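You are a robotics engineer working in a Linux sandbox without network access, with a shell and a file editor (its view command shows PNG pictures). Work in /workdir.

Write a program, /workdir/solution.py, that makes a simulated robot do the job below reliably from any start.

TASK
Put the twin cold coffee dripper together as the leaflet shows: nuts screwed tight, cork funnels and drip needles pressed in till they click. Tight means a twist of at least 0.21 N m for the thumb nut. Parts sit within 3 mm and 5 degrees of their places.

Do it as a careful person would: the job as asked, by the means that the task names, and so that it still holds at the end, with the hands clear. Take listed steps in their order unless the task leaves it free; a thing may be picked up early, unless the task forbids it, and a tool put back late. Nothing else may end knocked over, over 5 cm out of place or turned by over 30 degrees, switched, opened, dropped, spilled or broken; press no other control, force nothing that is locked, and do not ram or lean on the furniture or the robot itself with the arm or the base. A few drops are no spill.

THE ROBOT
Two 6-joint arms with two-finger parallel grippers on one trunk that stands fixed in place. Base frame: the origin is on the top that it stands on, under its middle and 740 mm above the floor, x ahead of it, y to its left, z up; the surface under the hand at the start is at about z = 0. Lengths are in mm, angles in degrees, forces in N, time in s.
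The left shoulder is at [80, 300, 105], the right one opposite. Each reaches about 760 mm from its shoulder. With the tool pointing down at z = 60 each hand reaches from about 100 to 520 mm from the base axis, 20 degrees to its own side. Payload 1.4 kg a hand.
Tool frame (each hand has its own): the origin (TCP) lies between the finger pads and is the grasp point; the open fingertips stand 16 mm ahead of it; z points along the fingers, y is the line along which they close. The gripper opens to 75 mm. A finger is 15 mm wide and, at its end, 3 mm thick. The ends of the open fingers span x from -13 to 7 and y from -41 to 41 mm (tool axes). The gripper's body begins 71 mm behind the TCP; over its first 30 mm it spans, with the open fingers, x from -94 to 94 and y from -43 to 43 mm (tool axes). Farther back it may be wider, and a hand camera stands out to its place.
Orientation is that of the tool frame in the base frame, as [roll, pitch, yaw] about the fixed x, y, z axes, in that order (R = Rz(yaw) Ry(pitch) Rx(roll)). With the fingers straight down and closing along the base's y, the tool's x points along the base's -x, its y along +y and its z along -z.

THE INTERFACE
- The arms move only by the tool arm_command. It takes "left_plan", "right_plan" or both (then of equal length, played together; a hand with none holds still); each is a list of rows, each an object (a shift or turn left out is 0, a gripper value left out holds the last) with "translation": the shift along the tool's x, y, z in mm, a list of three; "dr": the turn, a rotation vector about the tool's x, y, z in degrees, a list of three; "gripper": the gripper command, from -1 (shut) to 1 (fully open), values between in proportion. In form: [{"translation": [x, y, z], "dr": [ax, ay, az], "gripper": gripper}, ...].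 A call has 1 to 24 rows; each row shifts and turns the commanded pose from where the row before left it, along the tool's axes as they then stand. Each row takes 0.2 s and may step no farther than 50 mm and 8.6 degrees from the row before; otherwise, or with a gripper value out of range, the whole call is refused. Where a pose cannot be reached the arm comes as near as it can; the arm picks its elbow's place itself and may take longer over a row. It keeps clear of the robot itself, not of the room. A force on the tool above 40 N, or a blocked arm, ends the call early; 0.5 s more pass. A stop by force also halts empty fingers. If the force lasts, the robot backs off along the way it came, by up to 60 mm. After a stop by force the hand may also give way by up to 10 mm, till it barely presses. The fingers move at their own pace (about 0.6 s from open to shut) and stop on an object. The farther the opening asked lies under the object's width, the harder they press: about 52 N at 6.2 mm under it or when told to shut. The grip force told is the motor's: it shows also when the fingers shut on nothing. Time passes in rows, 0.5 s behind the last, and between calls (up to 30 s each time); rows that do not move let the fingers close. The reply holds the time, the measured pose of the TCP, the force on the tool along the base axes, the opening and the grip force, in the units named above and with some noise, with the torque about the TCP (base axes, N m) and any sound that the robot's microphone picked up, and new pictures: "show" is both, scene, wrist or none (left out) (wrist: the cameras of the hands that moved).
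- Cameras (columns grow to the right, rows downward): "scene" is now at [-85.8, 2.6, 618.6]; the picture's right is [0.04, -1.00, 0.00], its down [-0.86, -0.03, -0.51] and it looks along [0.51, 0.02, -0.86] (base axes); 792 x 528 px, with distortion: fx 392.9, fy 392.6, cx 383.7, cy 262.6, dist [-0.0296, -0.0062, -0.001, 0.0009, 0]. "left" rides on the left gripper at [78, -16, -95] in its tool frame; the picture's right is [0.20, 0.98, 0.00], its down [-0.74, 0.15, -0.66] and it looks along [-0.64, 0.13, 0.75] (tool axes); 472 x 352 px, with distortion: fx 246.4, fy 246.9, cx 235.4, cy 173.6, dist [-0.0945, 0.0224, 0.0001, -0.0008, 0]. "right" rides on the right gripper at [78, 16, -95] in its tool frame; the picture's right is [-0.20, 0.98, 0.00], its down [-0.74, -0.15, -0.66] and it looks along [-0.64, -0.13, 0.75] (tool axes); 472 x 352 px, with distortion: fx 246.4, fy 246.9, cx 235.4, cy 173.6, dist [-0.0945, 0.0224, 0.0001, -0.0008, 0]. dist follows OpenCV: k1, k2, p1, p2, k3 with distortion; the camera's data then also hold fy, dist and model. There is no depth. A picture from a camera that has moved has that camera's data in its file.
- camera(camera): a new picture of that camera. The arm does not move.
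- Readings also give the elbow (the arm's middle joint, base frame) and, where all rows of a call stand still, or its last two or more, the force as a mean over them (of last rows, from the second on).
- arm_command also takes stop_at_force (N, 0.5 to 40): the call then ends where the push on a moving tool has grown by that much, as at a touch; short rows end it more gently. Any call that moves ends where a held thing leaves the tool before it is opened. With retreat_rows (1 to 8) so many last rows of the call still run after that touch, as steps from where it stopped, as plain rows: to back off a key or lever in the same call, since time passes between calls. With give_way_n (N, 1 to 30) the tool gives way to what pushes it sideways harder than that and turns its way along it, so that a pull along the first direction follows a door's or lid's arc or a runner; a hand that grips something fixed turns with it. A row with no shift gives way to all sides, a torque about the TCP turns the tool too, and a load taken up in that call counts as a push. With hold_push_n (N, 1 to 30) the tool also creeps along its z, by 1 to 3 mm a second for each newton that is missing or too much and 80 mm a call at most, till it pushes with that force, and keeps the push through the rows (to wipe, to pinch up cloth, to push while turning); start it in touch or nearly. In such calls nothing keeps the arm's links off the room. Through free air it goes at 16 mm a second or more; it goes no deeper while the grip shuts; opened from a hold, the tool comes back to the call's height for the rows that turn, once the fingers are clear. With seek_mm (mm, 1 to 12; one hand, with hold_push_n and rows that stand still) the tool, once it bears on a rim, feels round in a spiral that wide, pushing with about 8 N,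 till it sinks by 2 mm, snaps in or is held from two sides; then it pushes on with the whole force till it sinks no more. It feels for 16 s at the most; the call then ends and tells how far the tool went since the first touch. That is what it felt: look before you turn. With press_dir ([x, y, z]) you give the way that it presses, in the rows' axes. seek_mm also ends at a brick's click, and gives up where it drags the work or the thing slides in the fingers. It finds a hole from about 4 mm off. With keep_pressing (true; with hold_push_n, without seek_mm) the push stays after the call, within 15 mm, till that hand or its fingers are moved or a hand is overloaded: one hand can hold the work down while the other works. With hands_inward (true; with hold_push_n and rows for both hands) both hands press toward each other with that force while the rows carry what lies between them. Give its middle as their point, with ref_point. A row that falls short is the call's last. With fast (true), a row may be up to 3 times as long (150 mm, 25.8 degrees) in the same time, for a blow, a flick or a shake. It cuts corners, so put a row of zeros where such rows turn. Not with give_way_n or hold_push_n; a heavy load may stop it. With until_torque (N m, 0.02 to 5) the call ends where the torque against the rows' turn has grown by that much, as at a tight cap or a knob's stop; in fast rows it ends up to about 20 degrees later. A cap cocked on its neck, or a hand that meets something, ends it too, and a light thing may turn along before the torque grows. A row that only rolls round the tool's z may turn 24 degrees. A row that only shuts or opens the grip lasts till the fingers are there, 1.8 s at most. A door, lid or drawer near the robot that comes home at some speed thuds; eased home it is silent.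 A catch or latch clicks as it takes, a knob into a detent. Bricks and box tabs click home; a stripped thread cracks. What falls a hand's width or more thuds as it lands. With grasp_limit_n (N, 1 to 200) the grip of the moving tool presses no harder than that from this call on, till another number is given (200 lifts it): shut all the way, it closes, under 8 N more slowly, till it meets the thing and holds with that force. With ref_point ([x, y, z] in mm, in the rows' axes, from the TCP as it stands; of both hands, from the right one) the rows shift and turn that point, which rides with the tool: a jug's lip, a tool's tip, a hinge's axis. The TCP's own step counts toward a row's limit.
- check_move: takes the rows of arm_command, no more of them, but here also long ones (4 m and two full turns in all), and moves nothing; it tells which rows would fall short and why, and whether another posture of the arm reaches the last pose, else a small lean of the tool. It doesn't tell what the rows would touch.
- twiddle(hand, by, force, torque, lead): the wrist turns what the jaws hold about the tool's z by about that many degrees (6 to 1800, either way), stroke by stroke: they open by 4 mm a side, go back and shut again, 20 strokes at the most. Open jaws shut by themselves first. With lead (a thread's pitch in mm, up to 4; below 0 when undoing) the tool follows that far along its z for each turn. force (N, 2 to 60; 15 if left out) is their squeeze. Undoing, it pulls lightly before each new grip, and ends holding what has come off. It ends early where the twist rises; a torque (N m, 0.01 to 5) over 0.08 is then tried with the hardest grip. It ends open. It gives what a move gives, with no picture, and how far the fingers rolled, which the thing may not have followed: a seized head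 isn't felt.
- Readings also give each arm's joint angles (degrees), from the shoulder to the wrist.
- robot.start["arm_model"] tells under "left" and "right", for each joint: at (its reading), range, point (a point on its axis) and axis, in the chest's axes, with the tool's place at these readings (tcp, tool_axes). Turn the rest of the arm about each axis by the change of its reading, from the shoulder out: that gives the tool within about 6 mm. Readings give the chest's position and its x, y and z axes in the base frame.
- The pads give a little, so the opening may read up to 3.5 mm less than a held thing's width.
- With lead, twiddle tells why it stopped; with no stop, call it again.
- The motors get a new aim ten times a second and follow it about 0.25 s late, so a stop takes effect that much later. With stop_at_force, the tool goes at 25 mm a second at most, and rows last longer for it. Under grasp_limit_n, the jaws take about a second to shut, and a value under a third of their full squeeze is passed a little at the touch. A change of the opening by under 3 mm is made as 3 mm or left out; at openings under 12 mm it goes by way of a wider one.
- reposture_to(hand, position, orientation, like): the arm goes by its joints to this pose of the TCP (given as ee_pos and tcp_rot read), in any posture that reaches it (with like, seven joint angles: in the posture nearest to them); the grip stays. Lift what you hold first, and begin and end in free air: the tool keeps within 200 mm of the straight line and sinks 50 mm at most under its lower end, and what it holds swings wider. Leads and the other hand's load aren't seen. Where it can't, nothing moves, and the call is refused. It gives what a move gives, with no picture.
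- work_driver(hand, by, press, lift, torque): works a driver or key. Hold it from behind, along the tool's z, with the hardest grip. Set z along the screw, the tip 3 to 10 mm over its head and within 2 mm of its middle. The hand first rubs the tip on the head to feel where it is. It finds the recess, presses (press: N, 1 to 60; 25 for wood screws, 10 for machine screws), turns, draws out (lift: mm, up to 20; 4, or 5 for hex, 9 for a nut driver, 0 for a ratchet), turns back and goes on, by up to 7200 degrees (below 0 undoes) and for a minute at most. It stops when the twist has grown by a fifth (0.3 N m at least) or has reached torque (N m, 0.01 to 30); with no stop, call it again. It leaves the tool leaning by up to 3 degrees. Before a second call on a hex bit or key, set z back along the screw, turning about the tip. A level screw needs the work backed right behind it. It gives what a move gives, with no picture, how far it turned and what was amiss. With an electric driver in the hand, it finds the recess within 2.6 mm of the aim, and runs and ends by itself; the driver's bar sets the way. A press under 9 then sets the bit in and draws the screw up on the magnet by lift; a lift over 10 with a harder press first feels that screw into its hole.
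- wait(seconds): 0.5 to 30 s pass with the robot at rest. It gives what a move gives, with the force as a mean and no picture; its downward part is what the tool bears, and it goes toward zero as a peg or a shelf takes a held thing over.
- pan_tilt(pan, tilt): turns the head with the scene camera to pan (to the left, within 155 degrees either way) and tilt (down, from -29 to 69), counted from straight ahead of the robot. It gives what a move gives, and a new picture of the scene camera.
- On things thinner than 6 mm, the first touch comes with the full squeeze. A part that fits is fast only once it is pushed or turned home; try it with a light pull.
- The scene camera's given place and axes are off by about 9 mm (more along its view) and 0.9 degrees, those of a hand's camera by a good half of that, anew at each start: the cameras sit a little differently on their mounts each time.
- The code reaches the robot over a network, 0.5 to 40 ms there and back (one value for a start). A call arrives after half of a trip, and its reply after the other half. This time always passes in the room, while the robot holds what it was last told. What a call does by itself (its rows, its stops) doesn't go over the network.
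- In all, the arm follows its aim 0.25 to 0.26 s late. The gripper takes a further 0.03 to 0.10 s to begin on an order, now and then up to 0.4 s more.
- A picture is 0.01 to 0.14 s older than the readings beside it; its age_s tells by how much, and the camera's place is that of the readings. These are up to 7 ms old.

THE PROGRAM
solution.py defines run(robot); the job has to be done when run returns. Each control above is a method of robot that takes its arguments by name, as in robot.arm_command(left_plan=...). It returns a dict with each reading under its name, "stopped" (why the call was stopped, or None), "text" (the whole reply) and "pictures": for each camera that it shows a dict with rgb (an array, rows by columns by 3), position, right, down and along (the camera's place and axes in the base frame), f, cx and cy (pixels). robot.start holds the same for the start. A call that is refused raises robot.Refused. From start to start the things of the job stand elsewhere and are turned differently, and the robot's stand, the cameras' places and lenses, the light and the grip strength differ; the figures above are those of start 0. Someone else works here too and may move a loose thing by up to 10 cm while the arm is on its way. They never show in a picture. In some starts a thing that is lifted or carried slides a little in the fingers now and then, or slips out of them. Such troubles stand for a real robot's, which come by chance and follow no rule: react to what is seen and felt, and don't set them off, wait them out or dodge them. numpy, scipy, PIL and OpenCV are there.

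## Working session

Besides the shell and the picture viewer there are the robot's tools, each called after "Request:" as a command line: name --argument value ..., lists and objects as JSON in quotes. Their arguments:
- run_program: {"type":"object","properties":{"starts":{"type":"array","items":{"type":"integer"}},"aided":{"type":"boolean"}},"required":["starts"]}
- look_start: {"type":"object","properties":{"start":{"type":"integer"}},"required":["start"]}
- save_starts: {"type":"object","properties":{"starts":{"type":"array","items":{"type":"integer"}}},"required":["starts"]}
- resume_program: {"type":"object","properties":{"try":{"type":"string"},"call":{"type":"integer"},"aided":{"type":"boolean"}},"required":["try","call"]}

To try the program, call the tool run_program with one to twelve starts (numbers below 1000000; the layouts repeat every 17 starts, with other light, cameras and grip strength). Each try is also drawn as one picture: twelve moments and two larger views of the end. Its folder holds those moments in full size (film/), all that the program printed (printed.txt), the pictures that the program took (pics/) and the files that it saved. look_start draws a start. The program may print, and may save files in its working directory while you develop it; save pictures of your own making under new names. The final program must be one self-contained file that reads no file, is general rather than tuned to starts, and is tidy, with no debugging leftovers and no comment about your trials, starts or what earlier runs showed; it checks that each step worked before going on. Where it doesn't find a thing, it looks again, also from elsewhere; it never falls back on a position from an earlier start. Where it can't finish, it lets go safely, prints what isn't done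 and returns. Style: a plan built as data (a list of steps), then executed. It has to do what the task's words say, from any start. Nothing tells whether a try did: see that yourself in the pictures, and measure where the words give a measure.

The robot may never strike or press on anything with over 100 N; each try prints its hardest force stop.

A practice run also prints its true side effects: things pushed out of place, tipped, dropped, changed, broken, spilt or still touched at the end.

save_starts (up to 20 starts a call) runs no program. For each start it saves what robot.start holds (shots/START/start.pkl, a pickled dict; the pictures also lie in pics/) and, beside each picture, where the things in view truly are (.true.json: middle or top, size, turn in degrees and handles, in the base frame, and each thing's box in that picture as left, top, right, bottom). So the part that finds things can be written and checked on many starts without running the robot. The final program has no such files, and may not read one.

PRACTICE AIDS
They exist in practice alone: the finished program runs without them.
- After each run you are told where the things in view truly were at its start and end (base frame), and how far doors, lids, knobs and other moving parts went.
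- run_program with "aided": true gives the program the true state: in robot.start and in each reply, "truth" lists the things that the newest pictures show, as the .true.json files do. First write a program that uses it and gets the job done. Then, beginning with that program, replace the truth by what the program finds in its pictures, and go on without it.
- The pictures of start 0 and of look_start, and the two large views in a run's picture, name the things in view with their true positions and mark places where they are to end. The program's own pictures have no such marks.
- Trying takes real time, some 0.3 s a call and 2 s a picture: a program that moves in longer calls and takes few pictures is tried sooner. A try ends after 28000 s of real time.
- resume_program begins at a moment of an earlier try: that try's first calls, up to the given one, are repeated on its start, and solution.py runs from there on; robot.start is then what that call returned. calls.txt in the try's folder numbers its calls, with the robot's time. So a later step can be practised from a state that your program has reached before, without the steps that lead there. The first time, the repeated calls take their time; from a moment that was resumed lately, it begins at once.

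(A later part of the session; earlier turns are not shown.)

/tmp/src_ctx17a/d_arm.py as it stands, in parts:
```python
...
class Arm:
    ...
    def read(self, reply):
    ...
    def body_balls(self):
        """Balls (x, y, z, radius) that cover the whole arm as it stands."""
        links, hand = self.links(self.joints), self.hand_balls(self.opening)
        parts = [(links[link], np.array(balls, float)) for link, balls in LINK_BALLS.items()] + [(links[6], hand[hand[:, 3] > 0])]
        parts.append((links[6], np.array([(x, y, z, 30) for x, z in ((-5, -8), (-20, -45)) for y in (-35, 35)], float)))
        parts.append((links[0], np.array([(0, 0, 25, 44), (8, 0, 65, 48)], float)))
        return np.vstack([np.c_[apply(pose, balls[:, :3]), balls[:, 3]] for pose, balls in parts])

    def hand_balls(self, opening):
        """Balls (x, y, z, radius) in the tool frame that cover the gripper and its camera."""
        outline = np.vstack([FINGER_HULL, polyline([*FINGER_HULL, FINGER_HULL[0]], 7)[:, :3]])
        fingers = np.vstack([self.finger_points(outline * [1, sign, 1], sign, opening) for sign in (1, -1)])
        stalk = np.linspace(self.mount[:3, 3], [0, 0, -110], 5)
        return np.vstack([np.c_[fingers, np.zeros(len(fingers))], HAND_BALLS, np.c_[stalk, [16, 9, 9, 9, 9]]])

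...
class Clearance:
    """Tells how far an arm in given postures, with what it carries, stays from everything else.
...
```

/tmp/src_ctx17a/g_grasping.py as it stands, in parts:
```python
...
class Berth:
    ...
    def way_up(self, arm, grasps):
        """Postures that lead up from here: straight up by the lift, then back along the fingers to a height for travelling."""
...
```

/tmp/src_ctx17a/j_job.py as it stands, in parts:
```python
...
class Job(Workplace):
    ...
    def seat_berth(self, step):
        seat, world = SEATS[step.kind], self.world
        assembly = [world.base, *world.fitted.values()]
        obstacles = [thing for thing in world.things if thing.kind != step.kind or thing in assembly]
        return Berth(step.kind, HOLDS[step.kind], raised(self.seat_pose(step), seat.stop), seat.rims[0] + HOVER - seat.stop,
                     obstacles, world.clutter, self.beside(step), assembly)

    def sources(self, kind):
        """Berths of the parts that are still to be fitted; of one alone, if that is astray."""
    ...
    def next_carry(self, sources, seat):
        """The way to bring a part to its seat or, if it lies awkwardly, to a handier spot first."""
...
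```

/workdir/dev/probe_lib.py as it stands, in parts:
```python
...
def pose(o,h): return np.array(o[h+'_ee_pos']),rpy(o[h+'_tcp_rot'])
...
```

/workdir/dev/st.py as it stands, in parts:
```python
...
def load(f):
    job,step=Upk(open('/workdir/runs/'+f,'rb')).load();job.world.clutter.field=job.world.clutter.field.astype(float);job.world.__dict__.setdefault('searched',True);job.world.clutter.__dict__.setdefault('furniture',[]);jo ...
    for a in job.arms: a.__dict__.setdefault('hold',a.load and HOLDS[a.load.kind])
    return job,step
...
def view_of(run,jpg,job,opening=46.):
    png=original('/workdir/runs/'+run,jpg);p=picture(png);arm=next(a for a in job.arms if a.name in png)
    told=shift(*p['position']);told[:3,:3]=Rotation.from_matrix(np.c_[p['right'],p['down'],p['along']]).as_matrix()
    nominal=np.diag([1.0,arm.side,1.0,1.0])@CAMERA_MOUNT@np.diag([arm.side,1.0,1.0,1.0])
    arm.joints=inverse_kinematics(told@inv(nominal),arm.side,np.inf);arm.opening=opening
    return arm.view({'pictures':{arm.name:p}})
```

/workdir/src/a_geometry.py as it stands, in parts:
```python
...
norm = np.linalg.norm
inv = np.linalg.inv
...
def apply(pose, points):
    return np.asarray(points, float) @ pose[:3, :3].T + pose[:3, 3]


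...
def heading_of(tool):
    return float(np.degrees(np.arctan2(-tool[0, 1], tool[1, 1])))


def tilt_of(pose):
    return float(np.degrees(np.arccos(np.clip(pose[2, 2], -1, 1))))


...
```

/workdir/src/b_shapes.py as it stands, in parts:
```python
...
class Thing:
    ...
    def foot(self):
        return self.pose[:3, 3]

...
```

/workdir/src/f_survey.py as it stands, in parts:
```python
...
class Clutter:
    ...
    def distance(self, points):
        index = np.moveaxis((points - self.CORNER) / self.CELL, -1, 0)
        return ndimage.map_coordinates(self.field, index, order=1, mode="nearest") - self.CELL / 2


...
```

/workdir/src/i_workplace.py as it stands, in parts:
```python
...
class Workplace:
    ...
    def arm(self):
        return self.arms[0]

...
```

```bash
cd /workdir; cat src/d_arm.py
```

```text
# ---------------------------------------------------------------------------
# The arms
# ---------------------------------------------------------------------------
class Trouble(Exception):
    """A step did not go as planned."""


class DeadEnd(Trouble):
    """A step cannot be done, and trying it again would not help."""


FULL_OPENING = 75.0
JOINT_LEVER = np.radians([450, 450, 400, 260, 200, 100])  # mm that the hand moves for a degree
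JOINT_FLEX = np.array([0, 0.06, 0.04, 0.7, 0.7, 0])  # degrees per N m that the motors do not see
TRAVEL_POSTURE = np.array([0.0, -30.0, 90.0, 78.0, 0.0, 0.0])

# The left hand's camera and fingers in its tool frame; the right hand is their mirror image.
CAMERA_MOUNT = shift(77.85, -16.15, -95.2)
CAMERA_MOUNT[:3, :3] = Rotation.from_matrix([[0.2028, -0.7388, -0.6426], [0.9792, 0.1535, 0.1326], [0, -0.6561, 0.7546]]).as_matrix()
FINGER_HULL = np.array([[5.5, 0, 16.5], [5.5, 3, 16.5], [5.7, 7.7, -12], [6, 25, -52], [6, 25, -74], [-60, 25, -64],
                        [-60, 3, -46], [-8.5, 3, 12.5], [-8.5, 0, 12.5], [-60, 0, -46], [-60, 0, -64], [6, 0, -64]])
FINGER_OUTLINES = {
    -1: [[(5.4, -2.8, 16.15), (5.7, -7.65, -11.8), (5.85, -25.2, -54.2), (6.1, -25, -62.1), (-59.7, -24.8, -62.4)],
         [(5.4, -2.8, 16.15), (3.8, -0.3, 17.5), (-9.3, 0.3, 10.6), (-60, -3.1, -46.2)]],
    1: [[(4.5, 0.3, 15.85), (5.2, 3, 16.2), (5.5, 7.7, -11.5), (4.9, 23.8, -48.5), (3.5, 25.4, -73.85)],
        [(4.5, 0.3, 15.85), (-6.7, -0.4, 13.7), (-52.1, 2, -37.55)],
        [(6.7, -34.7, -64.4), (7.15, -22.8, -64.4)], [(-2.2, -35.5, -64.3), (-20, -35.3, -63.9)]],
}
LINK_BALLS = {
    1: [(0, 0, z, 46) for z in (0, 40, 80, 125, 170, 215, 264)],
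    2: [(-40, 0, 40, 44)] + [(-60, 0, z, 36) for z in (85, 125, 165, 205)],
    3: [(0, 0, 0, 42), (0, 0, 40, 42)],
    4: [(-45, 0, 0, 34), (-72, 0, 0, 34)],
    5: [(0, 0, 0, 42), (0, 0, 40, 40)],
}
HAND_BALLS = [(x, y, z, 21) for x, z in ((-76, -62), (-76, -82), (-44, -82), (-12, -82)) for y in (-26, 0, 26)]


def polyline(corners, spacing):
    return np.vstack([segment(a, b, spacing) for a, b in zip(corners, corners[1:])])


@dataclass(eq=False)
class Fingers:
    """The outline of a hand's own fingers, as a thing that edges can be fitted to."""
    lines: np.ndarray
    pose: np.ndarray
    foot = np.zeros(3)

    def edges(self, eye, spacing):
        return apply(self.pose, self.lines[:, :3]), self.lines[:, 3:] @ self.pose[:3, :3].T


class Arm:
    """One arm: where its hand truly is, given what the motors read, and how to move it."""

    # Joint offsets, shift and tilt of the arm's foot, joint flex beyond the usual, shift of the hand.
    ERROR_SPREAD = np.array([0.5, 0.5, 0.5, 4, 4, 4, 8, 8, 5, 0.4, 0.4, 0.4, 0.04, 0.04, 0.3, 0.3, 3, 3, 3])

    def __init__(self, robot, name):
        self.robot, self.name, self.side = robot, name, SIDES[name]
        self.mount = np.diag([1.0, self.side, 1.0, 1.0]) @ CAMERA_MOUNT @ np.diag([self.side, 1.0, 1.0, 1.0])
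        self.errors = np.zeros(len(self.ERROR_SPREAD))
        self.load = None
        self.hold = None  # how the load is held
        self.grip = None  # pose of the load in the tool frame
        self.bias = np.zeros(6)  # by how much the aim has to lead for the joints to arrive
        self.clicked = False
        self.shunned = []  # postures at which something went wrong
        self.read(robot.start)
        self.aim = self.joints

    # -- where the hand is --------------------------------------------------

    def read(self, reply):
        tool = shift(*reply[f"{self.name}_ee_pos"])
        tool[:3, :3] = Rotation.from_euler("xyz", reply[f"{self.name}_tcp_rot"], degrees=True).as_matrix()
        self.joints = inverse_kinematics(tool, self.side, slack=np.inf)
        self.opening = reply[f"{self.name}_grip_width"]
        self.twist = reply[f"{self.name}_moment"][Z]
        self.reply = reply
        self.clicked |= "snap" in str(reply.get("heard"))
        if self.load:
            self.load.pose = self.tool() @ self.grip
        return reply

    def footing(self):
        return nudge(self.errors[6:12], np.array([LINKS[0][0, 3], self.side * ARM_SPACING, 0]))

    def camera(self, joints):
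        return self.tool(joints) @ self.mount

    def misreading(self, joints):
        """By how much the joints truly stand beyond their readings."""
        return self.errors[:6] + (JOINT_FLEX + np.r_[0, self.errors[12:16], 0]) * weight_torques(joints)

    def links(self, joints):
        footing = self.footing()
        links = [footing @ pose for pose in link_poses(joints + self.misreading(joints), self.side)]
        return links[:6] + [links[6] @ shift(*self.errors[16:])]

    def tool(self, joints=None):
        return self.links(self.joints if joints is None else joints)[-1]

    def joints_for(self, tool):
        joints = inverse_kinematics(inv(self.footing()) @ tool @ shift(*-self.errors[16:]), self.side)
        return joints - self.misreading(joints - self.misreading(joints))

    def margin(self, joints):
        """Degrees left to the nearest joint limit, also for the elbow as it truly stands: stretched, it spoils the readings."""
        elbow = inverse_kinematics(self.tool(joints), self.side)[..., 2]
        return np.minimum(joint_margin(joints), np.nan_to_num(elbow, nan=-99.0) - JOINT_RANGE[2, 0])

    def leaning_out(self, tools, angles, pivot):
        """Tool poses turned about a point of the tool, so that the fingers point further away from the arm's foot."""
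        wrist = (tools @ inv(WRIST_TO_TCP))[..., :3, 3]
        outward = turn(Z, np.degrees(np.arctan2(wrist[..., 1] - self.side * ARM_SPACING, wrist[..., 0] - LINKS[0][0, 3])))
        about = tools @ shift(*pivot)
        about[..., :3, :3] = (outward @ turn(Y, -angles) @ inv(outward) @ about)[..., :3, :3]
        return about @ inv(shift(*pivot))

    def eased(self, tools, most, pivot):
        """Tool poses leaning out by as much as keeps the wrist off its stop."""
        excess = np.nan_to_num(self.joints_for(tools)[..., 3]) - (JOINT_RANGE[3, 1] - 3)
        return self.leaning_out(tools, np.clip(excess, 0, most), pivot)

    def jacobian(self, joints, point):
        """For a degree of each joint, the shift (mm) of a point of the tool and the tool's turn (degrees)."""
        *links, tool = self.links(joints)
        axes = np.stack([link[..., :3, axis] for link, axis in zip(links, JOINT_AXES)], -2)
        levers = np.stack([(tool @ shift(*point) - link)[..., :3, 3] for link in links], -2)
        return np.concatenate([np.radians(np.cross(axes, levers)), axes], -1)

    def give(self, joints, point):
        """By how much the joints' aim has to lead for a point of the tool to press down with one newton."""
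        return -np.degrees(self.jacobian(joints, point)[..., 2]) * (1 / JOINT_STIFFNESS + JOINT_FLEX / 1000)

    def softness(self, joints, point):
        """By how many mm the TCP's aim leads for each newton with which a point of the tool presses down."""
        return norm((self.give(joints, point)[..., None] * self.jacobian(joints, np.zeros(3))[..., :3]).sum(-2), axis=-1)

    def finger_points(self, corners, sign, opening):
        return (np.asarray(corners, float) + [0, sign * opening / 2, 0]) * [1, self.side, 1]

    def body_balls(self):
        """Balls (x, y, z, radius) that cover the whole arm as it stands."""
        links, hand = self.links(self.joints), self.hand_balls(self.opening)
        parts = [(links[link], np.array(balls, float)) for link, balls in LINK_BALLS.items()] + [(links[6], hand[hand[:, 3] > 0])]
        parts.append((links[6], np.array([(x, y, z, 30) for x, z in ((-5, -8), (-20, -45)) for y in (-35, 35)], float)))
        parts.append((links[0], np.array([(0, 0, 25, 44), (8, 0, 65, 48)], float)))
        return np.vstack([np.c_[apply(pose, balls[:, :3]), balls[:, 3]] for pose, balls in parts])

    def hand_balls(self, opening):
        """Balls (x, y, z, radius) in the tool frame that cover the gripper and its camera."""
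        outline = np.vstack([FINGER_HULL, polyline([*FINGER_HULL, FINGER_HULL[0]], 7)[:, :3]])
        fingers = np.vstack([self.finger_points(outline * [1, sign, 1], sign, opening) for sign in (1, -1)])
        stalk = np.linspace(self.mount[:3, 3], [0, 0, -110], 5)
        return np.vstack([np.c_[fingers, np.zeros(len(fingers))], HAND_BALLS, np.c_[stalk, [16, 9, 9, 9, 9]]])

    # -- pictures -------------------------------------------------------------

    def view(self, reply=None):
        """The hand camera's picture, from the given reply or newly taken, with the fingers masked."""
        reply = reply or self.robot.camera(camera=self.name)
        view = View(reply["pictures"][self.name], self)
        view.pose = self.mount
        for sign in (1, -1):
            view.mask_hull(self.finger_points(FINGER_HULL * [1, sign, 1], sign, self.opening), 2)
        view.mask_hull(np.array([(x, y, z) for x in (-70, 7) for y in (-60, 60) for z in (-70, -74)], float), 3)
        view.screen = (shift(x=-8) @ self.mount)[X]
        view.reading, view.pose = self.joints, self.camera(self.joints)
        return view

    def find_camera_mount(self, reply):
        """Fit the camera's place on the hand to the outline of the open fingers; tells whether that worked."""
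        lines = np.vstack([polyline(self.finger_points(corners, sign, self.opening), 2.0)
                           for sign, outlines in FINGER_OUTLINES.items() for corners in outlines])
        view, fingers = View(reply["pictures"][self.name]), Fingers(lines, np.eye(4))
        view.pose = self.mount
        align([view], [fingers], [], self.mount, [5, 5, 5, 0.4, 0.4, 0.4], (4, 3, 2, 2, 1.5, 1.5), search=True)
        found = view.agreement(fingers, [])[0] > 0.75
        if found:
            self.mount = inv(fingers.pose) @ self.mount
        return found

    # -- moving ---------------------------------------------------------------

    def follow(self, waypoints, opening=None, rest=1, pace=1.0, **options):
        """Send the joints' aim through the waypoints. Returns the last reply."""
        aims = [self.aim]
        for waypoint in within_range(waypoints):
            start, count = aims[-1], 1
            while not fits_rows(link_poses(np.linspace(start, waypoint, count + 1), self.side)[-1], pace):
                count += 1 + count // 8
            aims += list(np.linspace(start, waypoint, count + 1)[1:])
        return self.send(aims[1:] + [aims[-1]] * rest, {} if opening is None else {0: opening}, **options)

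    def send(self, aims, openings, show="none", **options):
        """Send one row for each aim of the joints; openings maps the number of a row to the opening asked from there on."""
        aims = within_range(aims)
        poses = link_poses(np.array([self.aim, *aims]), self.side)[-1]
        steps = inv(poses[:-1]) @ poses[1:]
        rows = [{"translation": step[:3, 3].tolist(), "dr": spin.tolist()} for step, spin in zip(steps, rotation_vector(steps))]
        for number, opening in openings.items():
            rows[number]["gripper"] = float(np.clip(2 * opening / FULL_OPENING - 1, -1, 1))
        for first in range(0, len(rows), 24):
            last = min(first + 24, len(rows))
            reply = self.command(rows[first:last], show=show if last == len(rows) else "none", **options)
            self.aim = aims[last - 1]
        return reply

    def command(self, rows, **options):
        try:
            reply = self.read(self.robot.arm_command(**{f"{self.name}_plan": rows}, **options))
        except self.robot.Refused as refusal:
            raise Trouble(f"the {self.name} arm refused to move: {refusal}") from refusal
        if "out of reach" in reply["text"]:
            self.shunned.append(self.joints)
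            raise Trouble(f"the {self.name} arm fell short")
        if reply["stopped"]:
            raise Trouble(f"the {self.name} arm was {reply['stopped']}")
        return reply

    def resync(self, joints=None):
        """Give the arm an absolute aim, which rows alone cannot."""
        joints = self.joints if joints is None else joints
        pose = link_poses(joints, self.side)[-1]
        angles = Rotation.from_matrix(pose[:3, :3]).as_euler("xyz", degrees=True)
        try:
            self.read(self.robot.reposture_to(hand=self.name, position=pose[:3, 3].tolist(), orientation=angles.tolist(),
                                              like=self.reply[f"{self.name}_joint angles"]))
            self.aim = joints
        except self.robot.Refused:
            self.aim = self.joints

    def glide(self, tools, rest=0, **options):
        """Move through nearby tool poses, one row each."""
        joints = self.joints_for(np.array(tools))
        if joint_margin(joints).min() < -3:
            raise Trouble(f"the {self.name} arm does not reach there")
        return self.follow(joints + self.bias, rest=rest, **options)

    def learn_bias(self, tool, gain):
        self.bias = np.clip(self.bias + gain * (self.joints_for(tool) - self.joints), -3, 3)

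    def settle(self, tool, tolerance=1.5):
        """Creep up on a tool pose in free air."""
        for most in (22, 9, 9):  # at first the joints' friction alone may hold the hand up
            error = self.tool()[:3, 3] - tool[:3, 3]
            DEV("settle", error, self.reply[f"{self.name}_contact_force"])
            if norm(error / [1, 1, 1.5]) < tolerance:
                return
            if error[2] > most:
                self.shunned.append(self.joints)
                raise Trouble(f"the {self.name} hand has come down on something")
            self.learn_bias(tool, 0.8)
            self.glide([tool])


class Head:
    """The scene camera on its mast."""

    ERROR_SPREAD = np.array([6, 6, 8, 0.5, 0.5, 0.5])  # shift and tilt of the camera on its mount

    def __init__(self, robot, arms):
        self.robot, self.arms = robot, arms
        self.errors = np.zeros(6)

    def camera(self, told):
        return told @ nudge(self.errors)

    def view(self, reply):
        view = View(reply["pictures"]["scene"], self)
        view.pose = self.camera(view.reading)
        for arm in self.arms:
            view.mask_balls(arm.body_balls() + [0, 0, 0, 8])
        return view

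    def look(self, pan, tilt=55.0):
        return self.view(self.robot.pan_tilt(pan=float(np.clip(pan, -80, 80)), tilt=tilt))


def within_range(joints):
    if np.isnan(joints).any():
        raise Trouble("the arm is too short for that")
    return np.clip(joints, JOINT_RANGE[:, 0] + 0.3, JOINT_RANGE[:, 1] - 0.3)


def fits_rows(poses, pace):
    steps = inv(poses[:-1]) @ poses[1:]
    return norm(steps[:, :3, 3], axis=1).max() <= 45 * pace and norm(rotation_vector(steps), axis=1).max() <= 8 * pace


# ---------------------------------------------------------------------------
# Keeping clear of things
# ---------------------------------------------------------------------------
ROBOT_BODY = [Thing("mast", standing(-40, 0), Shape([Round(52, 0, 700)]))] + [
    Thing("arm foot", standing(60, side * ARM_SPACING), Shape([Round(50, 0, 130), Block(36, 100, 0, 6)])) for side in (1, -1)]
KEEP_OUT = [Thing("mast", standing(-20, 0), Shape([Round(60, 0, 700)]))] + [  # the body as the robot guards it
    Thing("arm foot", standing(66, side * ARM_SPACING), Shape([Round(56, 0, 110), Block(43, 118, 0, 58)])) for side in (1, -1)]
PARKED = {side: np.array([135.0 * side, 20.0, 55.0, 75.0, 0.0, 0.0]) for side in (1, -1)}
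PARKED_ARMS = {side: Thing("upper arm", link_poses(PARKED[side], side)[1], Shape([Round(48, 0, 290)])) for side in (1, -1)}
SELF_GAP = 8.0  # the robot refuses to come nearer than this to its own upper arm
CLOSE_BONUS = 8.0
THINGS, BODY, CLUTTER, HAND_HEIGHT, LOAD_HEIGHT = range(5)  # the gaps that a Clearance tells
TRAVEL_ROOM = np.array([28.0, 22.0, 28.0, 112.0, 112.0])  # high enough to pass over any loose part


def gaps(points, radii, obstacles):
    """For each of a stack of point sets, the smallest gap to the obstacles, up to 60 mm."""
    gap = np.full(len(points), 60.0)
    for thing in obstacles:
        near = thing.near(points, 60 + radii)
        if near.any():
            distance = np.full(near.shape, np.inf)
            distance[near] = thing.distance(points[near])
            gap = np.minimum(gap, (distance - radii).min(1))
    return gap


def carried(links, *parts):
    """Middles and radii of the balls that ride on the given links, for a stack of postures."""
    points = [balls[:, :3] @ links[link][:, :3, :3].transpose(0, 2, 1) + links[link][:, None, :3, 3] for link, balls in parts]
    return np.concatenate(points, 1), np.concatenate([balls[:, 3] for link, balls in parts])


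def lowest(points, radii):
    return (points[..., 2] - radii).min(1)


class Clearance:
    """Tells how far an arm in given postures, with what it carries, stays from everything else.

    The hand is meant to come close to the things in `close`, so its gaps to those count for more.
    The cargo, given as points in the tool frame, is not checked against its mates.
    """

    def __init__(self, arm, obstacles, clutter, opening, cargo=None, close=(), mates=()):
        self.arm, self.clutter, self.close, self.mates = arm, [clutter], list(close), mates
        self.obstacles = [thing for thing in obstacles if thing not in close and thing is not arm.load] + clutter.furniture
        self.hand, self.held = (6, arm.hand_balls(opening)), [] if cargo is None else [(6, np.c_[cargo, np.zeros(len(cargo))])]
        self.upper_end = (1, np.array(LINK_BALLS[1][2:], float))
        self.limbs = [(link, np.array(balls, float)) for link, balls in LINK_BALLS.items() if link > 1]

    def __call__(self, joints):
        flat = np.reshape(joints, (-1, 6))
        usable = joint_margin(flat) > -1
        found = np.full((len(flat), len(TRAVEL_ROOM)), -999.0)
        if usable.any():
            found[usable] = self.smallest_gaps(flat[usable])
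        for posture in self.arm.shunned:
            found[:, BODY] = np.fmin(found[:, BODY], travel(flat, posture) / 2 - 15)
        return found.reshape(np.shape(joints)[:-1] + found.shape[1:])

    def smallest_gaps(self, joints):
        links = self.arm.links(joints)
        arm, hand, front = carried(links, self.upper_end, *self.limbs), carried(links, self.hand), carried(links, self.hand, *self.held)
        things = [gaps(*hand, self.obstacles), gaps(*hand, self.close) + CLOSE_BONUS, gaps(*arm, self.obstacles + self.close)]
        if self.held:
            things.append(gaps(*carried(links, *self.held), [thing for thing in self.obstacles + self.close if thing not in self.mates]))
        return np.c_[np.min(things, 0), self.guarded_gaps(joints), np.minimum(gaps(*front, self.clutter), gaps(*arm, self.clutter)),
                     np.minimum(lowest(*hand), lowest(*carried(links, *self.limbs))), lowest(*front)]

    def guarded_gaps(self, joints):
        """The gaps to the robot itself, which it reckons from the readings of the joints."""
        links, body = link_poses(joints, self.arm.side), KEEP_OUT + [PARKED_ARMS[-self.arm.side]]
        front = carried(links, self.hand, *self.held)
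        along, offset = links[1][:, None, :3, 2], front[0] - links[1][:, None, :3, 3]
        beside = offset - along * np.clip((offset * along).sum(-1, keepdims=True), 0, LINKS[2][2, 3])
        return np.min([(norm(beside, axis=-1) - front[1]).min(1) - LINK_BALLS[1][0][3] - SELF_GAP, gaps(*front, body),
                       gaps(*carried(links, *self.limbs), body), gaps(*carried(links, self.upper_end), KEEP_OUT[:1])], 0)


def travel(a, b):
    return norm((np.asarray(a) - b) * JOINT_LEVER, axis=-1)


def find_route(start, goal, clearance, room=TRAVEL_ROOM):
    """Waypoints from one posture to another that keep room around the arm, less near both ends."""
    start_gaps, goal_gaps = clearance(np.array([start, goal])) - 1.5

    def roomy(path):
        near_ends = np.minimum(start_gaps + 0.12 * travel(path, start)[:, None], goal_gaps + 0.12 * travel(path, goal)[:, None])
        return (clearance(path) >= np.minimum(room, near_ends)).all()

    def free(a, b):
        path = np.linspace(a, b, int(travel(a, b) / 14) + 3)
        return all(roomy(path[k::3]) for k in range(3))

    if free(start, goal):
        return [goal]
    random = np.random.default_rng(0)
    raised = [np.r_[end[0], TRAVEL_POSTURE[1:]] for end in (start, goal)]
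    vias = [end + share * (high - end) for share in (0.25, 0.5, 1.0) for end, high in zip((start, goal), raised)]
    vias[4:4] = [(start + goal) / 2 + share * ((raised[0] + raised[1]) - (start + goal)) / 2 for share in (0.3, 0.6)]
    trees = [[[start]], [[goal]]]
    for attempt in range(250):
        if attempt < len(vias):
            via = vias[attempt]
        else:
            ends = random.permutation([start, goal, *raised])
            via = ends[0] + random.uniform(0, 0.7) * (ends[1] - ends[0]) + random.normal(0, [12, 10, 10, 12, 10, 15])
        if not roomy(via[None]):
            continue
        branches = []
        for tree in trees:
            nearest = sorted(tree, key=lambda branch: travel(branch[-1], via) + 40 * len(branch))[:3]
            branch = next((branch for branch in nearest if free(branch[-1], via)), None)
            if branch:
                tree.append(branch + [via])
                branches.append(branch)
        if len(branches) == 2:
            return (branches[0] + [via] + branches[1][::-1])[1:]
    if room[THINGS] > 15:
        return find_route(start, goal, clearance, room - 9)
    raise Trouble("there is no free way for the arm")
```

```bash
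cd /workdir; python3 dev/mont.py /tmp/m.png 2 1 runs/065_start84/v171_approach.jpg runs/065_start84/v172_look.jpg runs/065_start84/v173_approach.jpg runs/065_start84/v174_look.jpg; grep -n "^50[0-3]\|^ *50[0-3]" runs/065_start84/calls.txt | cut -c1-300; cat src/g_grasping.py
```

```text
500:500 1029.0 s arm_command
501:501 1031.3 s arm_command
502:502 1032.8 s arm_command
503:503 1033.5 s reposture_to


# ---------------------------------------------------------------------------
# Choosing the arm, and the way it holds a part
# ---------------------------------------------------------------------------
ANY_TURN = tuple(range(-180, 180, 10))
HALF_TURN = (0, 180)


@dataclass(frozen=True)
class Hold:
    """How the fingers take a kind of part."""
    height: float  # of the pads on the part
    depth: float  # of that place beyond the TCP
    width: float
    opening: float  # before and after the grip
    lift: float  # how far the part comes straight up from where it lay
    leans: tuple  # of the fingers against the part's axis, the best first
    proof: float = np.inf  # how much of a picture has to speak for it before the part counts as slid
    turns: tuple = ANY_TURN  # about its axis, that leave the part the same
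    heading: float = 0.0
    cant: float = 0.0  # by how much the part may hang askew above its place
    aside: float = -1.5  # of the pads' place along the tool's x

    @property
    def pads(self):
        return np.array([self.aside, 0.0, self.depth])

    def grasp(self, lean):
        """The tool's pose in the part's frame."""
        return tool_pose((0, 0, self.height), self.heading, lean) @ shift(*-self.pads)


HOLDS = {
    "flask": Hold(60, 4, 53.5, 75, 30, (15, 22, 8, 30, 38, 45, 52), 14),
    "cork": Hold(12, 10, 54.5, 75, 25, (10, 4, 16, 22), 7),
    "leg": Hold(90, 4, 15.5, 40, 22, (18, 14, 22, 10, 26, 30, 36), 4, HALF_TURN),
    "shelf": Hold(5, 10, 57.5, 75, 25, (25, 30, 20, 15, 10, 35), 15, HALF_TURN, heading=90, cant=8),
    "nut": Hold(11, 10, 26.5, 46, 25, (22, 16, 28, 10), 9),
    "cup": Hold(56, 4, 53.5, 75, 30, (28, 22, 35, 16, 42, 50), 8),
    "filter": Hold(54, 9, 11, 34, 25, (35, 28, 42, 22, 50, 56), 5),
    "tank": Hold(62, 4, 55.5, 75, 25, (35, 42, 28, 50, 56), 22),
    "needle": Hold(81, 9, 11, 34, 30, (50, 46, 54, 58, 62, 66), 7),
    "lid": Hold(13, 10, 54.5, 75, 25, (42, 39, 45, 36), 8),
    "lying leg": Hold(75, 11, 55, 75, 22, (), turns=HALF_TURN, heading=90),
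    "inverted flask": Hold(14, 4, 53.5, 75, 30, ()),
    "inverted cork": Hold(9, 12, 54.5, 75, 25, ()),
    "inverted nut": Hold(6.5, 12, 26.5, 46, 25, ()),
    "inverted cup": Hold(28, 4, 53.5, 75, 30, ()),
    "inverted tank": Hold(30, 4, 55.5, 75, 25, ()),
    "inverted lid": Hold(9, 12, 54.5, 75, 25, ()),
    "cork's top": Hold(20, 16.5, 26, 26, 18, (10, 4, 16, 22, 28), aside=4.5),  # the fingertips stand on it
}


def hold_for(kind, pose):
    stance = "" if tilt_of(pose) < 30 else "lying " if tilt_of(pose) < 150 else "inverted "
    return HOLDS.get(stance + kind, HOLDS[kind])


def staging_leans(source, target):
    """Leans for moving a part to a handier place, which share out between both ends by how much it is tilted there."""
    middle = round((tilt_of(source) + tilt_of(target)) / 2)
    flatter = np.array([10, 0, 5, 15, 20, -5, -10, 30, 38, 46, 54]) * (1 if middle < 110 else -1)
    return tuple(dict.fromkeys(sign * lean for lean in middle + flatter for sign in (1, -1)))


def raised(pose, height):
    return shift(z=height) @ pose


@dataclass(frozen=True, eq=False)
class Berth:
    """A pose at which a part is taken or left, and what surrounds it there."""
    kind: str
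    hold: Hold
    pose: np.ndarray
    lift: float  # how far the way up from there is straight
    obstacles: list
    clutter: Clutter
    close: list = ()  # things that the fingers are meant to come close to, the part itself first
    mates: list = None  # things that the part may touch as it is put there; None where it is only taken
    force: float = 0.0  # with which it is pressed home
    choices: dict = field(default_factory=dict, init=False)  # by arm and lean

    def way_up(self, arm, grasps):
        """Postures that lead up from here: straight up by the lift, then back along the fingers to a height for travelling."""
        hold = self.hold
        heights = np.linspace(0, self.lift, int(self.lift / 9) + 2)
        straight = [arm.eased(raised(self.pose @ grasps, height), hold.cant * (height > 0), hold.pads) for height in heights]
        hanging = max(((hold.height * UP - SHAPES[self.kind].surface) @ self.pose[Z, :3]).max(), 30 * (tilt_of(self.pose) > LYING))
        end = np.full(grasps.shape[:-2] + (6,), np.nan)
        for extra in (0, 10, -10, 20, -20, 30):
            high = arm.leaning_out(straight[-1], extra, hold.pads)
            back = np.maximum(TRAVEL_ROOM[LOAD_HEIGHT] + hanging - high[..., 2, 3], 25) / np.maximum(-high[..., 2, 2], 0.5)
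            high[..., :3, 3] -= back[..., None] * high[..., :3, 2]
            joints = arm.joints_for(high)
            end = np.where((np.isnan(end[..., 0]) & (arm.margin(joints) > 3))[..., None], joints, end)
        postures = arm.joints_for(np.array(straight))
        return np.stack([*postures, *np.linspace(postures[-1], end, SLANT_STEPS + 1)[1:]], -2)

    def merits(self, arm, grasps):
        """How good each of some grasps, which differ by a turn about the part's axis, is; far below zero where it will not do."""
        ways = self.way_up(arm, grasps)
        pressing = ways[:, 0] + self.force * arm.give(ways[:, 0], self.hold.pads)
        margin = np.minimum(arm.margin(ways).min(1), joint_margin(pressing))
        uneven = np.abs((self.pose @ grasps)[:, Z, Y])  # one finger is lower than the other
        merits, usable = np.full(len(ways), -999.0), (margin > 2) & (uneven < 0.55)
        if usable.any():
            cargo = None if self.mates is None else apply(inv(grasps[0]), SHAPES[self.kind].surface)
            samples = ways[usable][:, [0, -SLANT_STEPS - 1, -4, -1]]
            clearance = Clearance(arm, self.obstacles, self.clutter, self.hold.opening, cargo, self.close, self.mates or ())
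            things, body, room, height, _ = clearance(samples).min(1).T
            gap = np.minimum(things, height + CLOSE_BONUS)
            awkward = np.abs(samples[:, 0, 4:]) @ [0.04, 0.03] + 25 * uneven[usable]
            for posture in arm.shunned:
                awkward += 0.25 * np.maximum(80 - travel(ways[usable], posture).min(1), 0)
            if self.force:
                awkward += 14 * np.maximum(arm.softness(samples[:, 0], self.hold.pads) - 4.5, 0)
            merits[usable] = (np.minimum(margin[usable], 8) + np.minimum(gap, 14) + 0.5 * np.minimum(body - 20, 0) + 2 * np.minimum(body - 1, 0)
                              + 0.3 * np.minimum(room, 25) + 0.8 * np.minimum(room, 0) - awkward - 500 * ((gap < 4) | (body < -10) | (room < -50)))
        return merits

    def best(self, arm, grasp):
        """The best way for an arm to turn a grasp about the part's axis: its merit, and the turned grasp."""
        grasps = turn(Z, np.array(self.hold.turns, float)) @ grasp
        merits = self.merits(arm, grasps)
        return merits.max(), grasps[merits.argmax()]

    def choice(self, arm, lean):
        if (arm, lean) not in self.choices:
            self.choices[arm, lean] = self.best(arm, self.hold.grasp(lean))
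        return self.choices[arm, lean]

    def as_source(self):
        return replace(self, hold=hold_for(self.kind, self.pose), mates=None)


@dataclass(frozen=True)
class Carry:
    """One way to take a part so that it can be brought to another berth."""
    merit: float
    source: Berth = None
    target: Berth = None
    arm: Arm = None
    grasp: np.ndarray = None


SLANT_STEPS = 5
FULL_MERIT, NO_MERIT = 29.5, -100.0  # of a berth that leaves nothing to be desired, and of one that will not do
GOOD_MERIT, DETOUR = 10.0, 15.0  # the merit of a carry that needs no stop on the way, and what such a stop costs
MOST_TURN = 115.0  # by which one carry can right a part


def best_carry(sources, target, arms, staging=False):
    """The best way to bring one of the parts to the target, preferring the first arm; it has no arm where there is none."""
    leans = staging_leans(sources[0].pose, target.pose) if staging else target.hold.leans
    options = sorted(((0.4 if staging else 1.4) * number + 3 * rank, rank, lean) for rank in range(len(arms)) for number, lean in enumerate(leans))
    best = Carry(NO_MERIT)
    for cost, rank, lean in options:
        for source in sources if 2 * FULL_MERIT - cost > best.merit + 2 else ():
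            merit, grasp = source.choice(arms[rank], lean)
            if merit + FULL_MERIT - cost > best.merit + 2:
                merit += target.choice(arms[rank], lean)[0] - cost
                best = max(best, Carry(merit, source, target, arms[rank], grasp), key=lambda carry: carry.merit)
    return best
```

View /tmp/m.png

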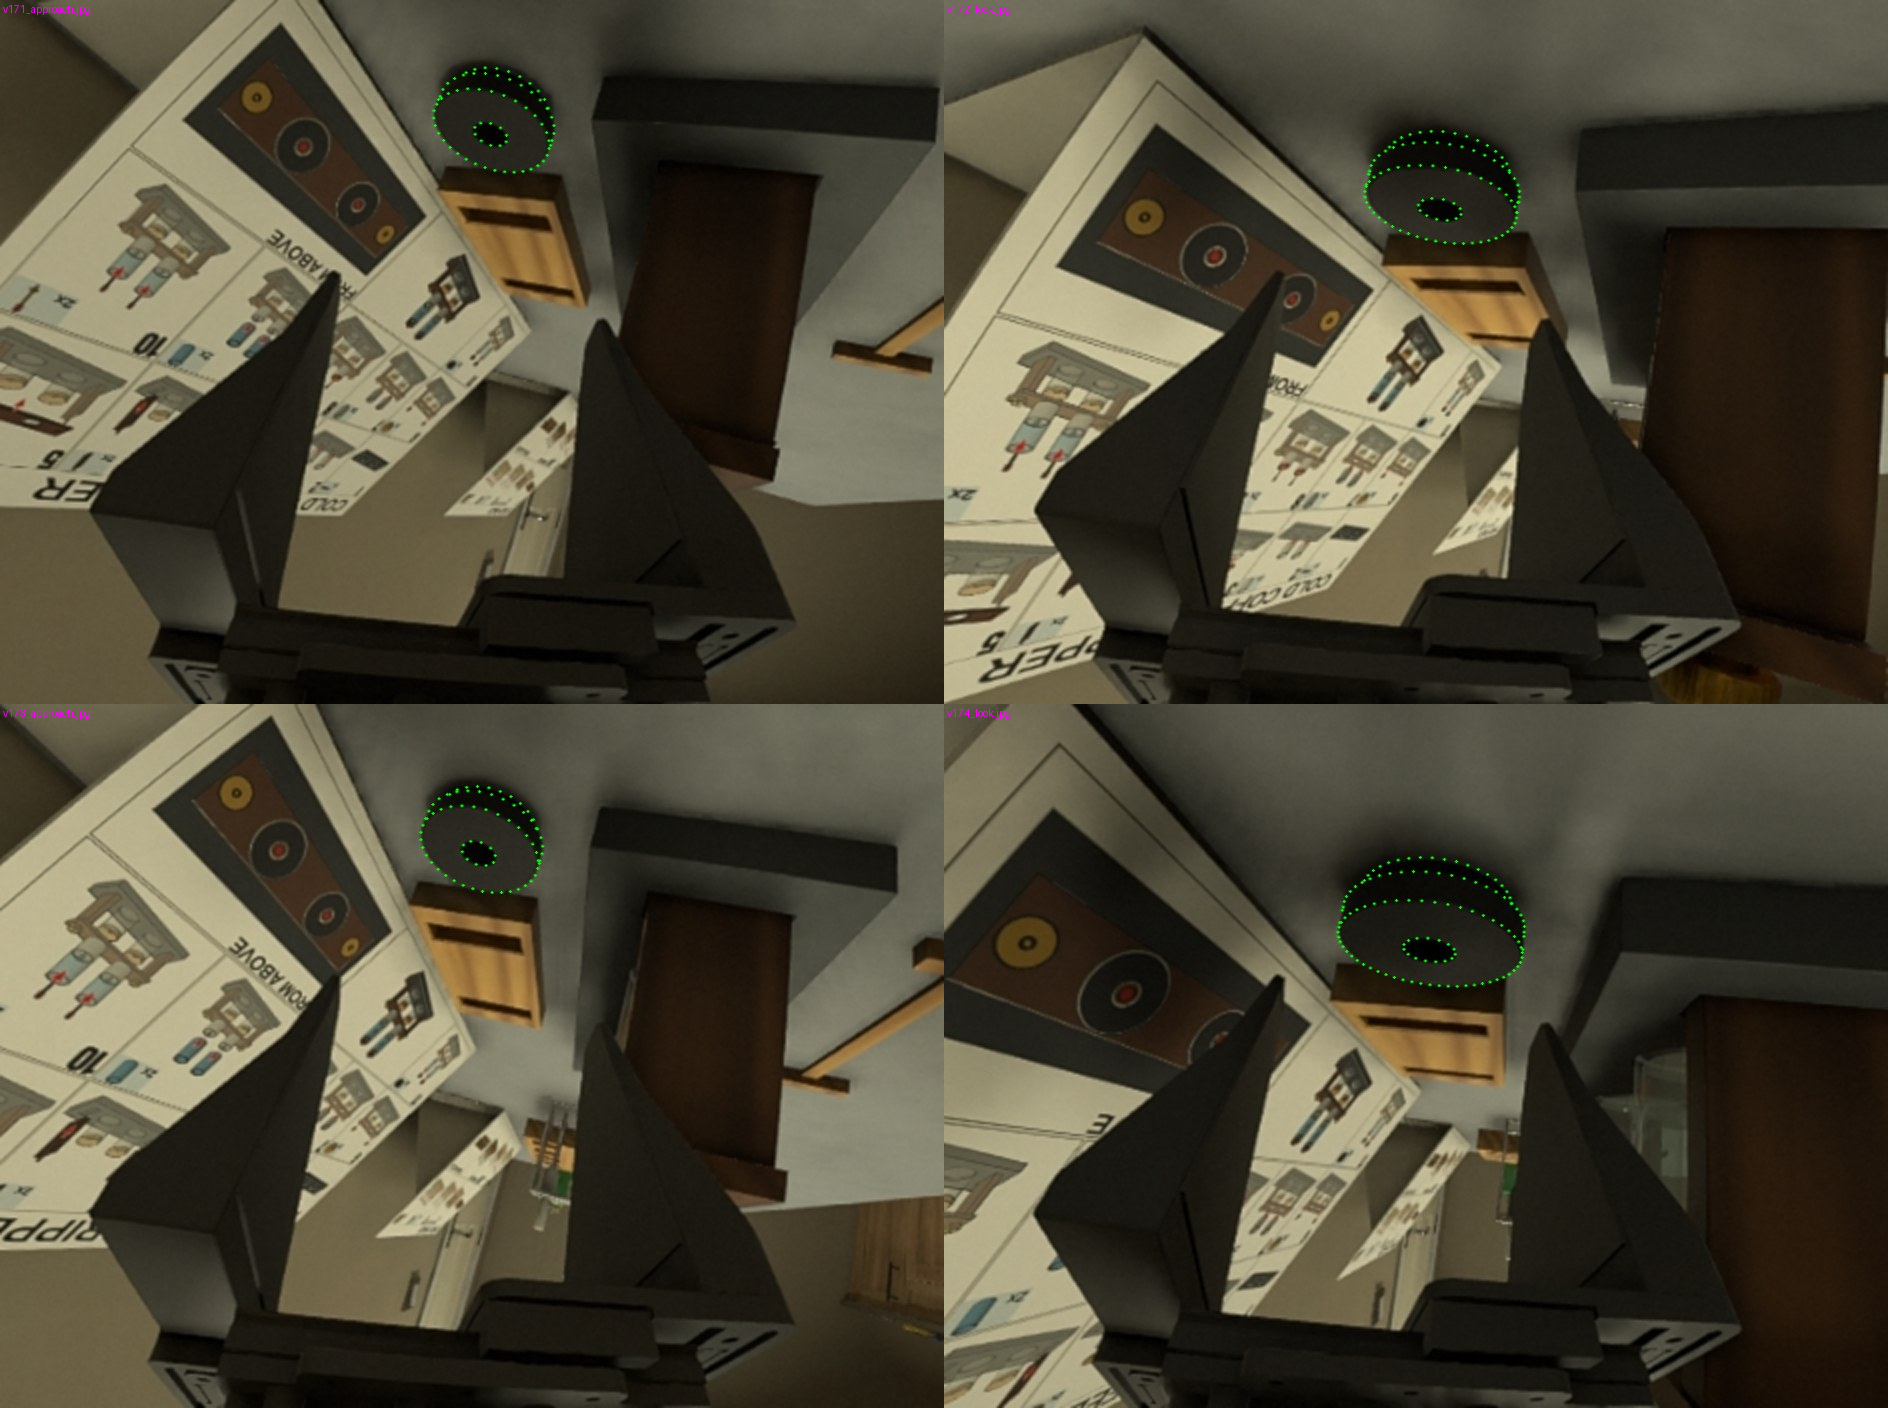

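```bash
cd /workdir; grep -n "^STEP" runs/065_start84/log.txt | tail -3; cat > /tmp/t1.py <<'EOF'
exec(open('/workdir/dev/st.py').read())
job,step=load('065_start84/state_505.pkl');w=job.world
for jpg in('v171_approach.jpg','v172_look.jpg','v174_look.jpg'):
    v=view_of('065_start84',jpg,job,75.);arm=job.arms[0] if job.arms[0].name=='left' else job.arms[1]
    tool=arm.tool();B=arm.hand_balls(75);P=apply(tool,B[:,:3])
    print(jpg,tool[:3,3],heading_of(tool),180-tilt_of(tool))
    for t in w.things:
        d=t.distance(P)-B[:,3]
        if d.min()<25: print('   ',t.kind,t.foot.round(),d.min().round(1),B[d.argmin()].round(), 'nearest in tool frame', apply(inv(tool),apply(t.pose,t.shape.surface))[np.argmin([ (norm(B[:,:3]-p,axis=1)-B[:,3]).min() for p in apply(inv(tool),apply(t.pose,t.shape.surface))])].round())
    A=arm.body_balls()
    for t in w.things:
        d=t.distance(A[:,:3])-A[:,3]
        if d.min()<15: print('   body',t.kind,t.foot.round(),d.min().round(1),apply(inv(tool),A[d.argmin(),:3]).round(),A[d.argmin(),3])
EOF
python3 /tmp/t1.py
```

```text
1350:STEP fit the left lid state_481.pkl sim 985.6 real 1660
1407:STEP fit the right lid state_499.pkl sim 1023.4 real 1725
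1424:STEP fit the right lid state_505.pkl sim 1036.4 real 1763
v171_approach.jpg [418.37  90.06 129.76] 60.077091998159915 39.67411137326175
    shelf [362. 268. 126.] 10.8 [-20.  40.  -1.   0.] nearest in tool frame [-26.  52.   0.]
    leg [360. 153.   8.] 21.3 [-16.  40.   5.   0.] nearest in tool frame [-24.  55.  20.]
    nut [360. 153. 136.] 23.9 [-34.  40. -17.   0.] nearest in tool frame [-40.  63. -12.]
   body shelf [362. 268. 126.] -2.0 [-5. 35. -8.] 30.0
   body leg [360. 153.   8.] 7.9 [-5. 35. -8.] 30.0
   body nut [360. 153. 136.] 10.5 [-5. 35. -8.] 30.0
v172_look.jpg [453.2  115.03  74.81] 57.12599311590366 38.24859074745447
    shelf [362. 268. 126.] 7.2 [-27.  62. -69.   0.] nearest in tool frame [-23.  68. -64.]
    leg [360. 153.   8.] 20.8 [-27.  62. -69.   0.] nearest in tool frame [ -4.  70. -24.]
    nut [360. 153. 136.] 19.9 [-27.  62. -69.   0.] nearest in tool frame [-28.  82. -68.]
   body shelf [362. 268. 126.] -1.0 [-20.  35. -45.] 30.0
   body leg [360. 153.   8.] 4.0 [-20.  35. -45.] 30.0
v174_look.jpg [466.35 137.36  50.69] 70.00743884213927 35.76791962460564
    base [362. 268.  -0.] 18.0 [ 6. 40. 16.  0.] nearest in tool frame [18. 54. 19.]
    shelf [362. 268. 126.] 12.3 [-20.  62. -70.   0.] nearest in tool frame [-26.  73. -75.]
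    leg [360. 153.   8.] 13.3 [-27.  62. -69.   0.] nearest in tool frame [-24.  76. -68.]
    lid [468. 147.   0.] 19.2 [ 6. 38. 16.  0.] nearest in tool frame [10. 30. 35.]
   body base [362. 268.  -0.] 10.1 [-5. 35. -8.] 30.0
   body leg [360. 153.   8.] 12.3 [-20.  35. -45.] 30.0
   body lid [468. 147.   0.] 14.2 [-5. 35. -8.] 30.0
```

```bash
cd /workdir; cat > /tmp/t1.py <<'EOF'
exec(open('/workdir/dev/st.py').read())
import time
job,step=load('065_start84/state_499.pkl');w=job.world
t=time.time();src,seat=job.sources('lid'),job.seat_berth(step)
c=job.next_carry(src,seat);print(c.merit,time.time()-t,heading_of(c.source.pose@c.grasp),180-tilt_of(c.grasp))
s=c.source;way=s.way_up(c.arm,c.grasp)
cl=Clearance(c.arm,s.obstacles,s.clutter,75,None,s.close,())
print(cl(way).round(1));print(c.arm.tool(way)[:,:3,3].round())
fine=np.vstack([np.linspace(a,b,4)[:-1] for a,b in zip(way,way[1:])]);print(cl(fine)[:,0].round(1))
print(len(c.arm.hand_balls(75)))
EOF
python3 /tmp/t1.py
```

```text
41.53452516010569 0.4722599983215332 60.000000000010914 39.0
[[  4.7  60.   18.    3.5   3.5]
 [  7.8  60.   18.1  11.9  11.9]
 [  7.8  60.   18.2  20.2  20.2]
 [  7.8  60.   18.3  28.5  28.5]
 [  0.6  60.   30.5  43.5  43.5]
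 [  9.2  60.   44.2  58.4  58.4]
 [ 16.6  60.   60.   73.1  73.1]
 [  9.9  60.   60.   87.6  87.6]
 [ 11.3  60.   60.  101.9 101.9]]
[[465. 138.  20.]
 [465. 138.  28.]
 [465. 138.  36.]
 [465. 138.  45.]
 [457. 127.  61.]
 [448. 116.  77.]
 [439. 106.  94.]
 [429.  97. 109.]
 [419.  89. 125.]]
[ 4.7  6.3  7.5  7.8  7.9  7.9  7.8  7.9  7.9  7.8  6.6  4.1  0.6 -1.   3.7  9.2 12.8 13.8 16.6 16.2 13.2  9.9  8.4  9.3]
181
```

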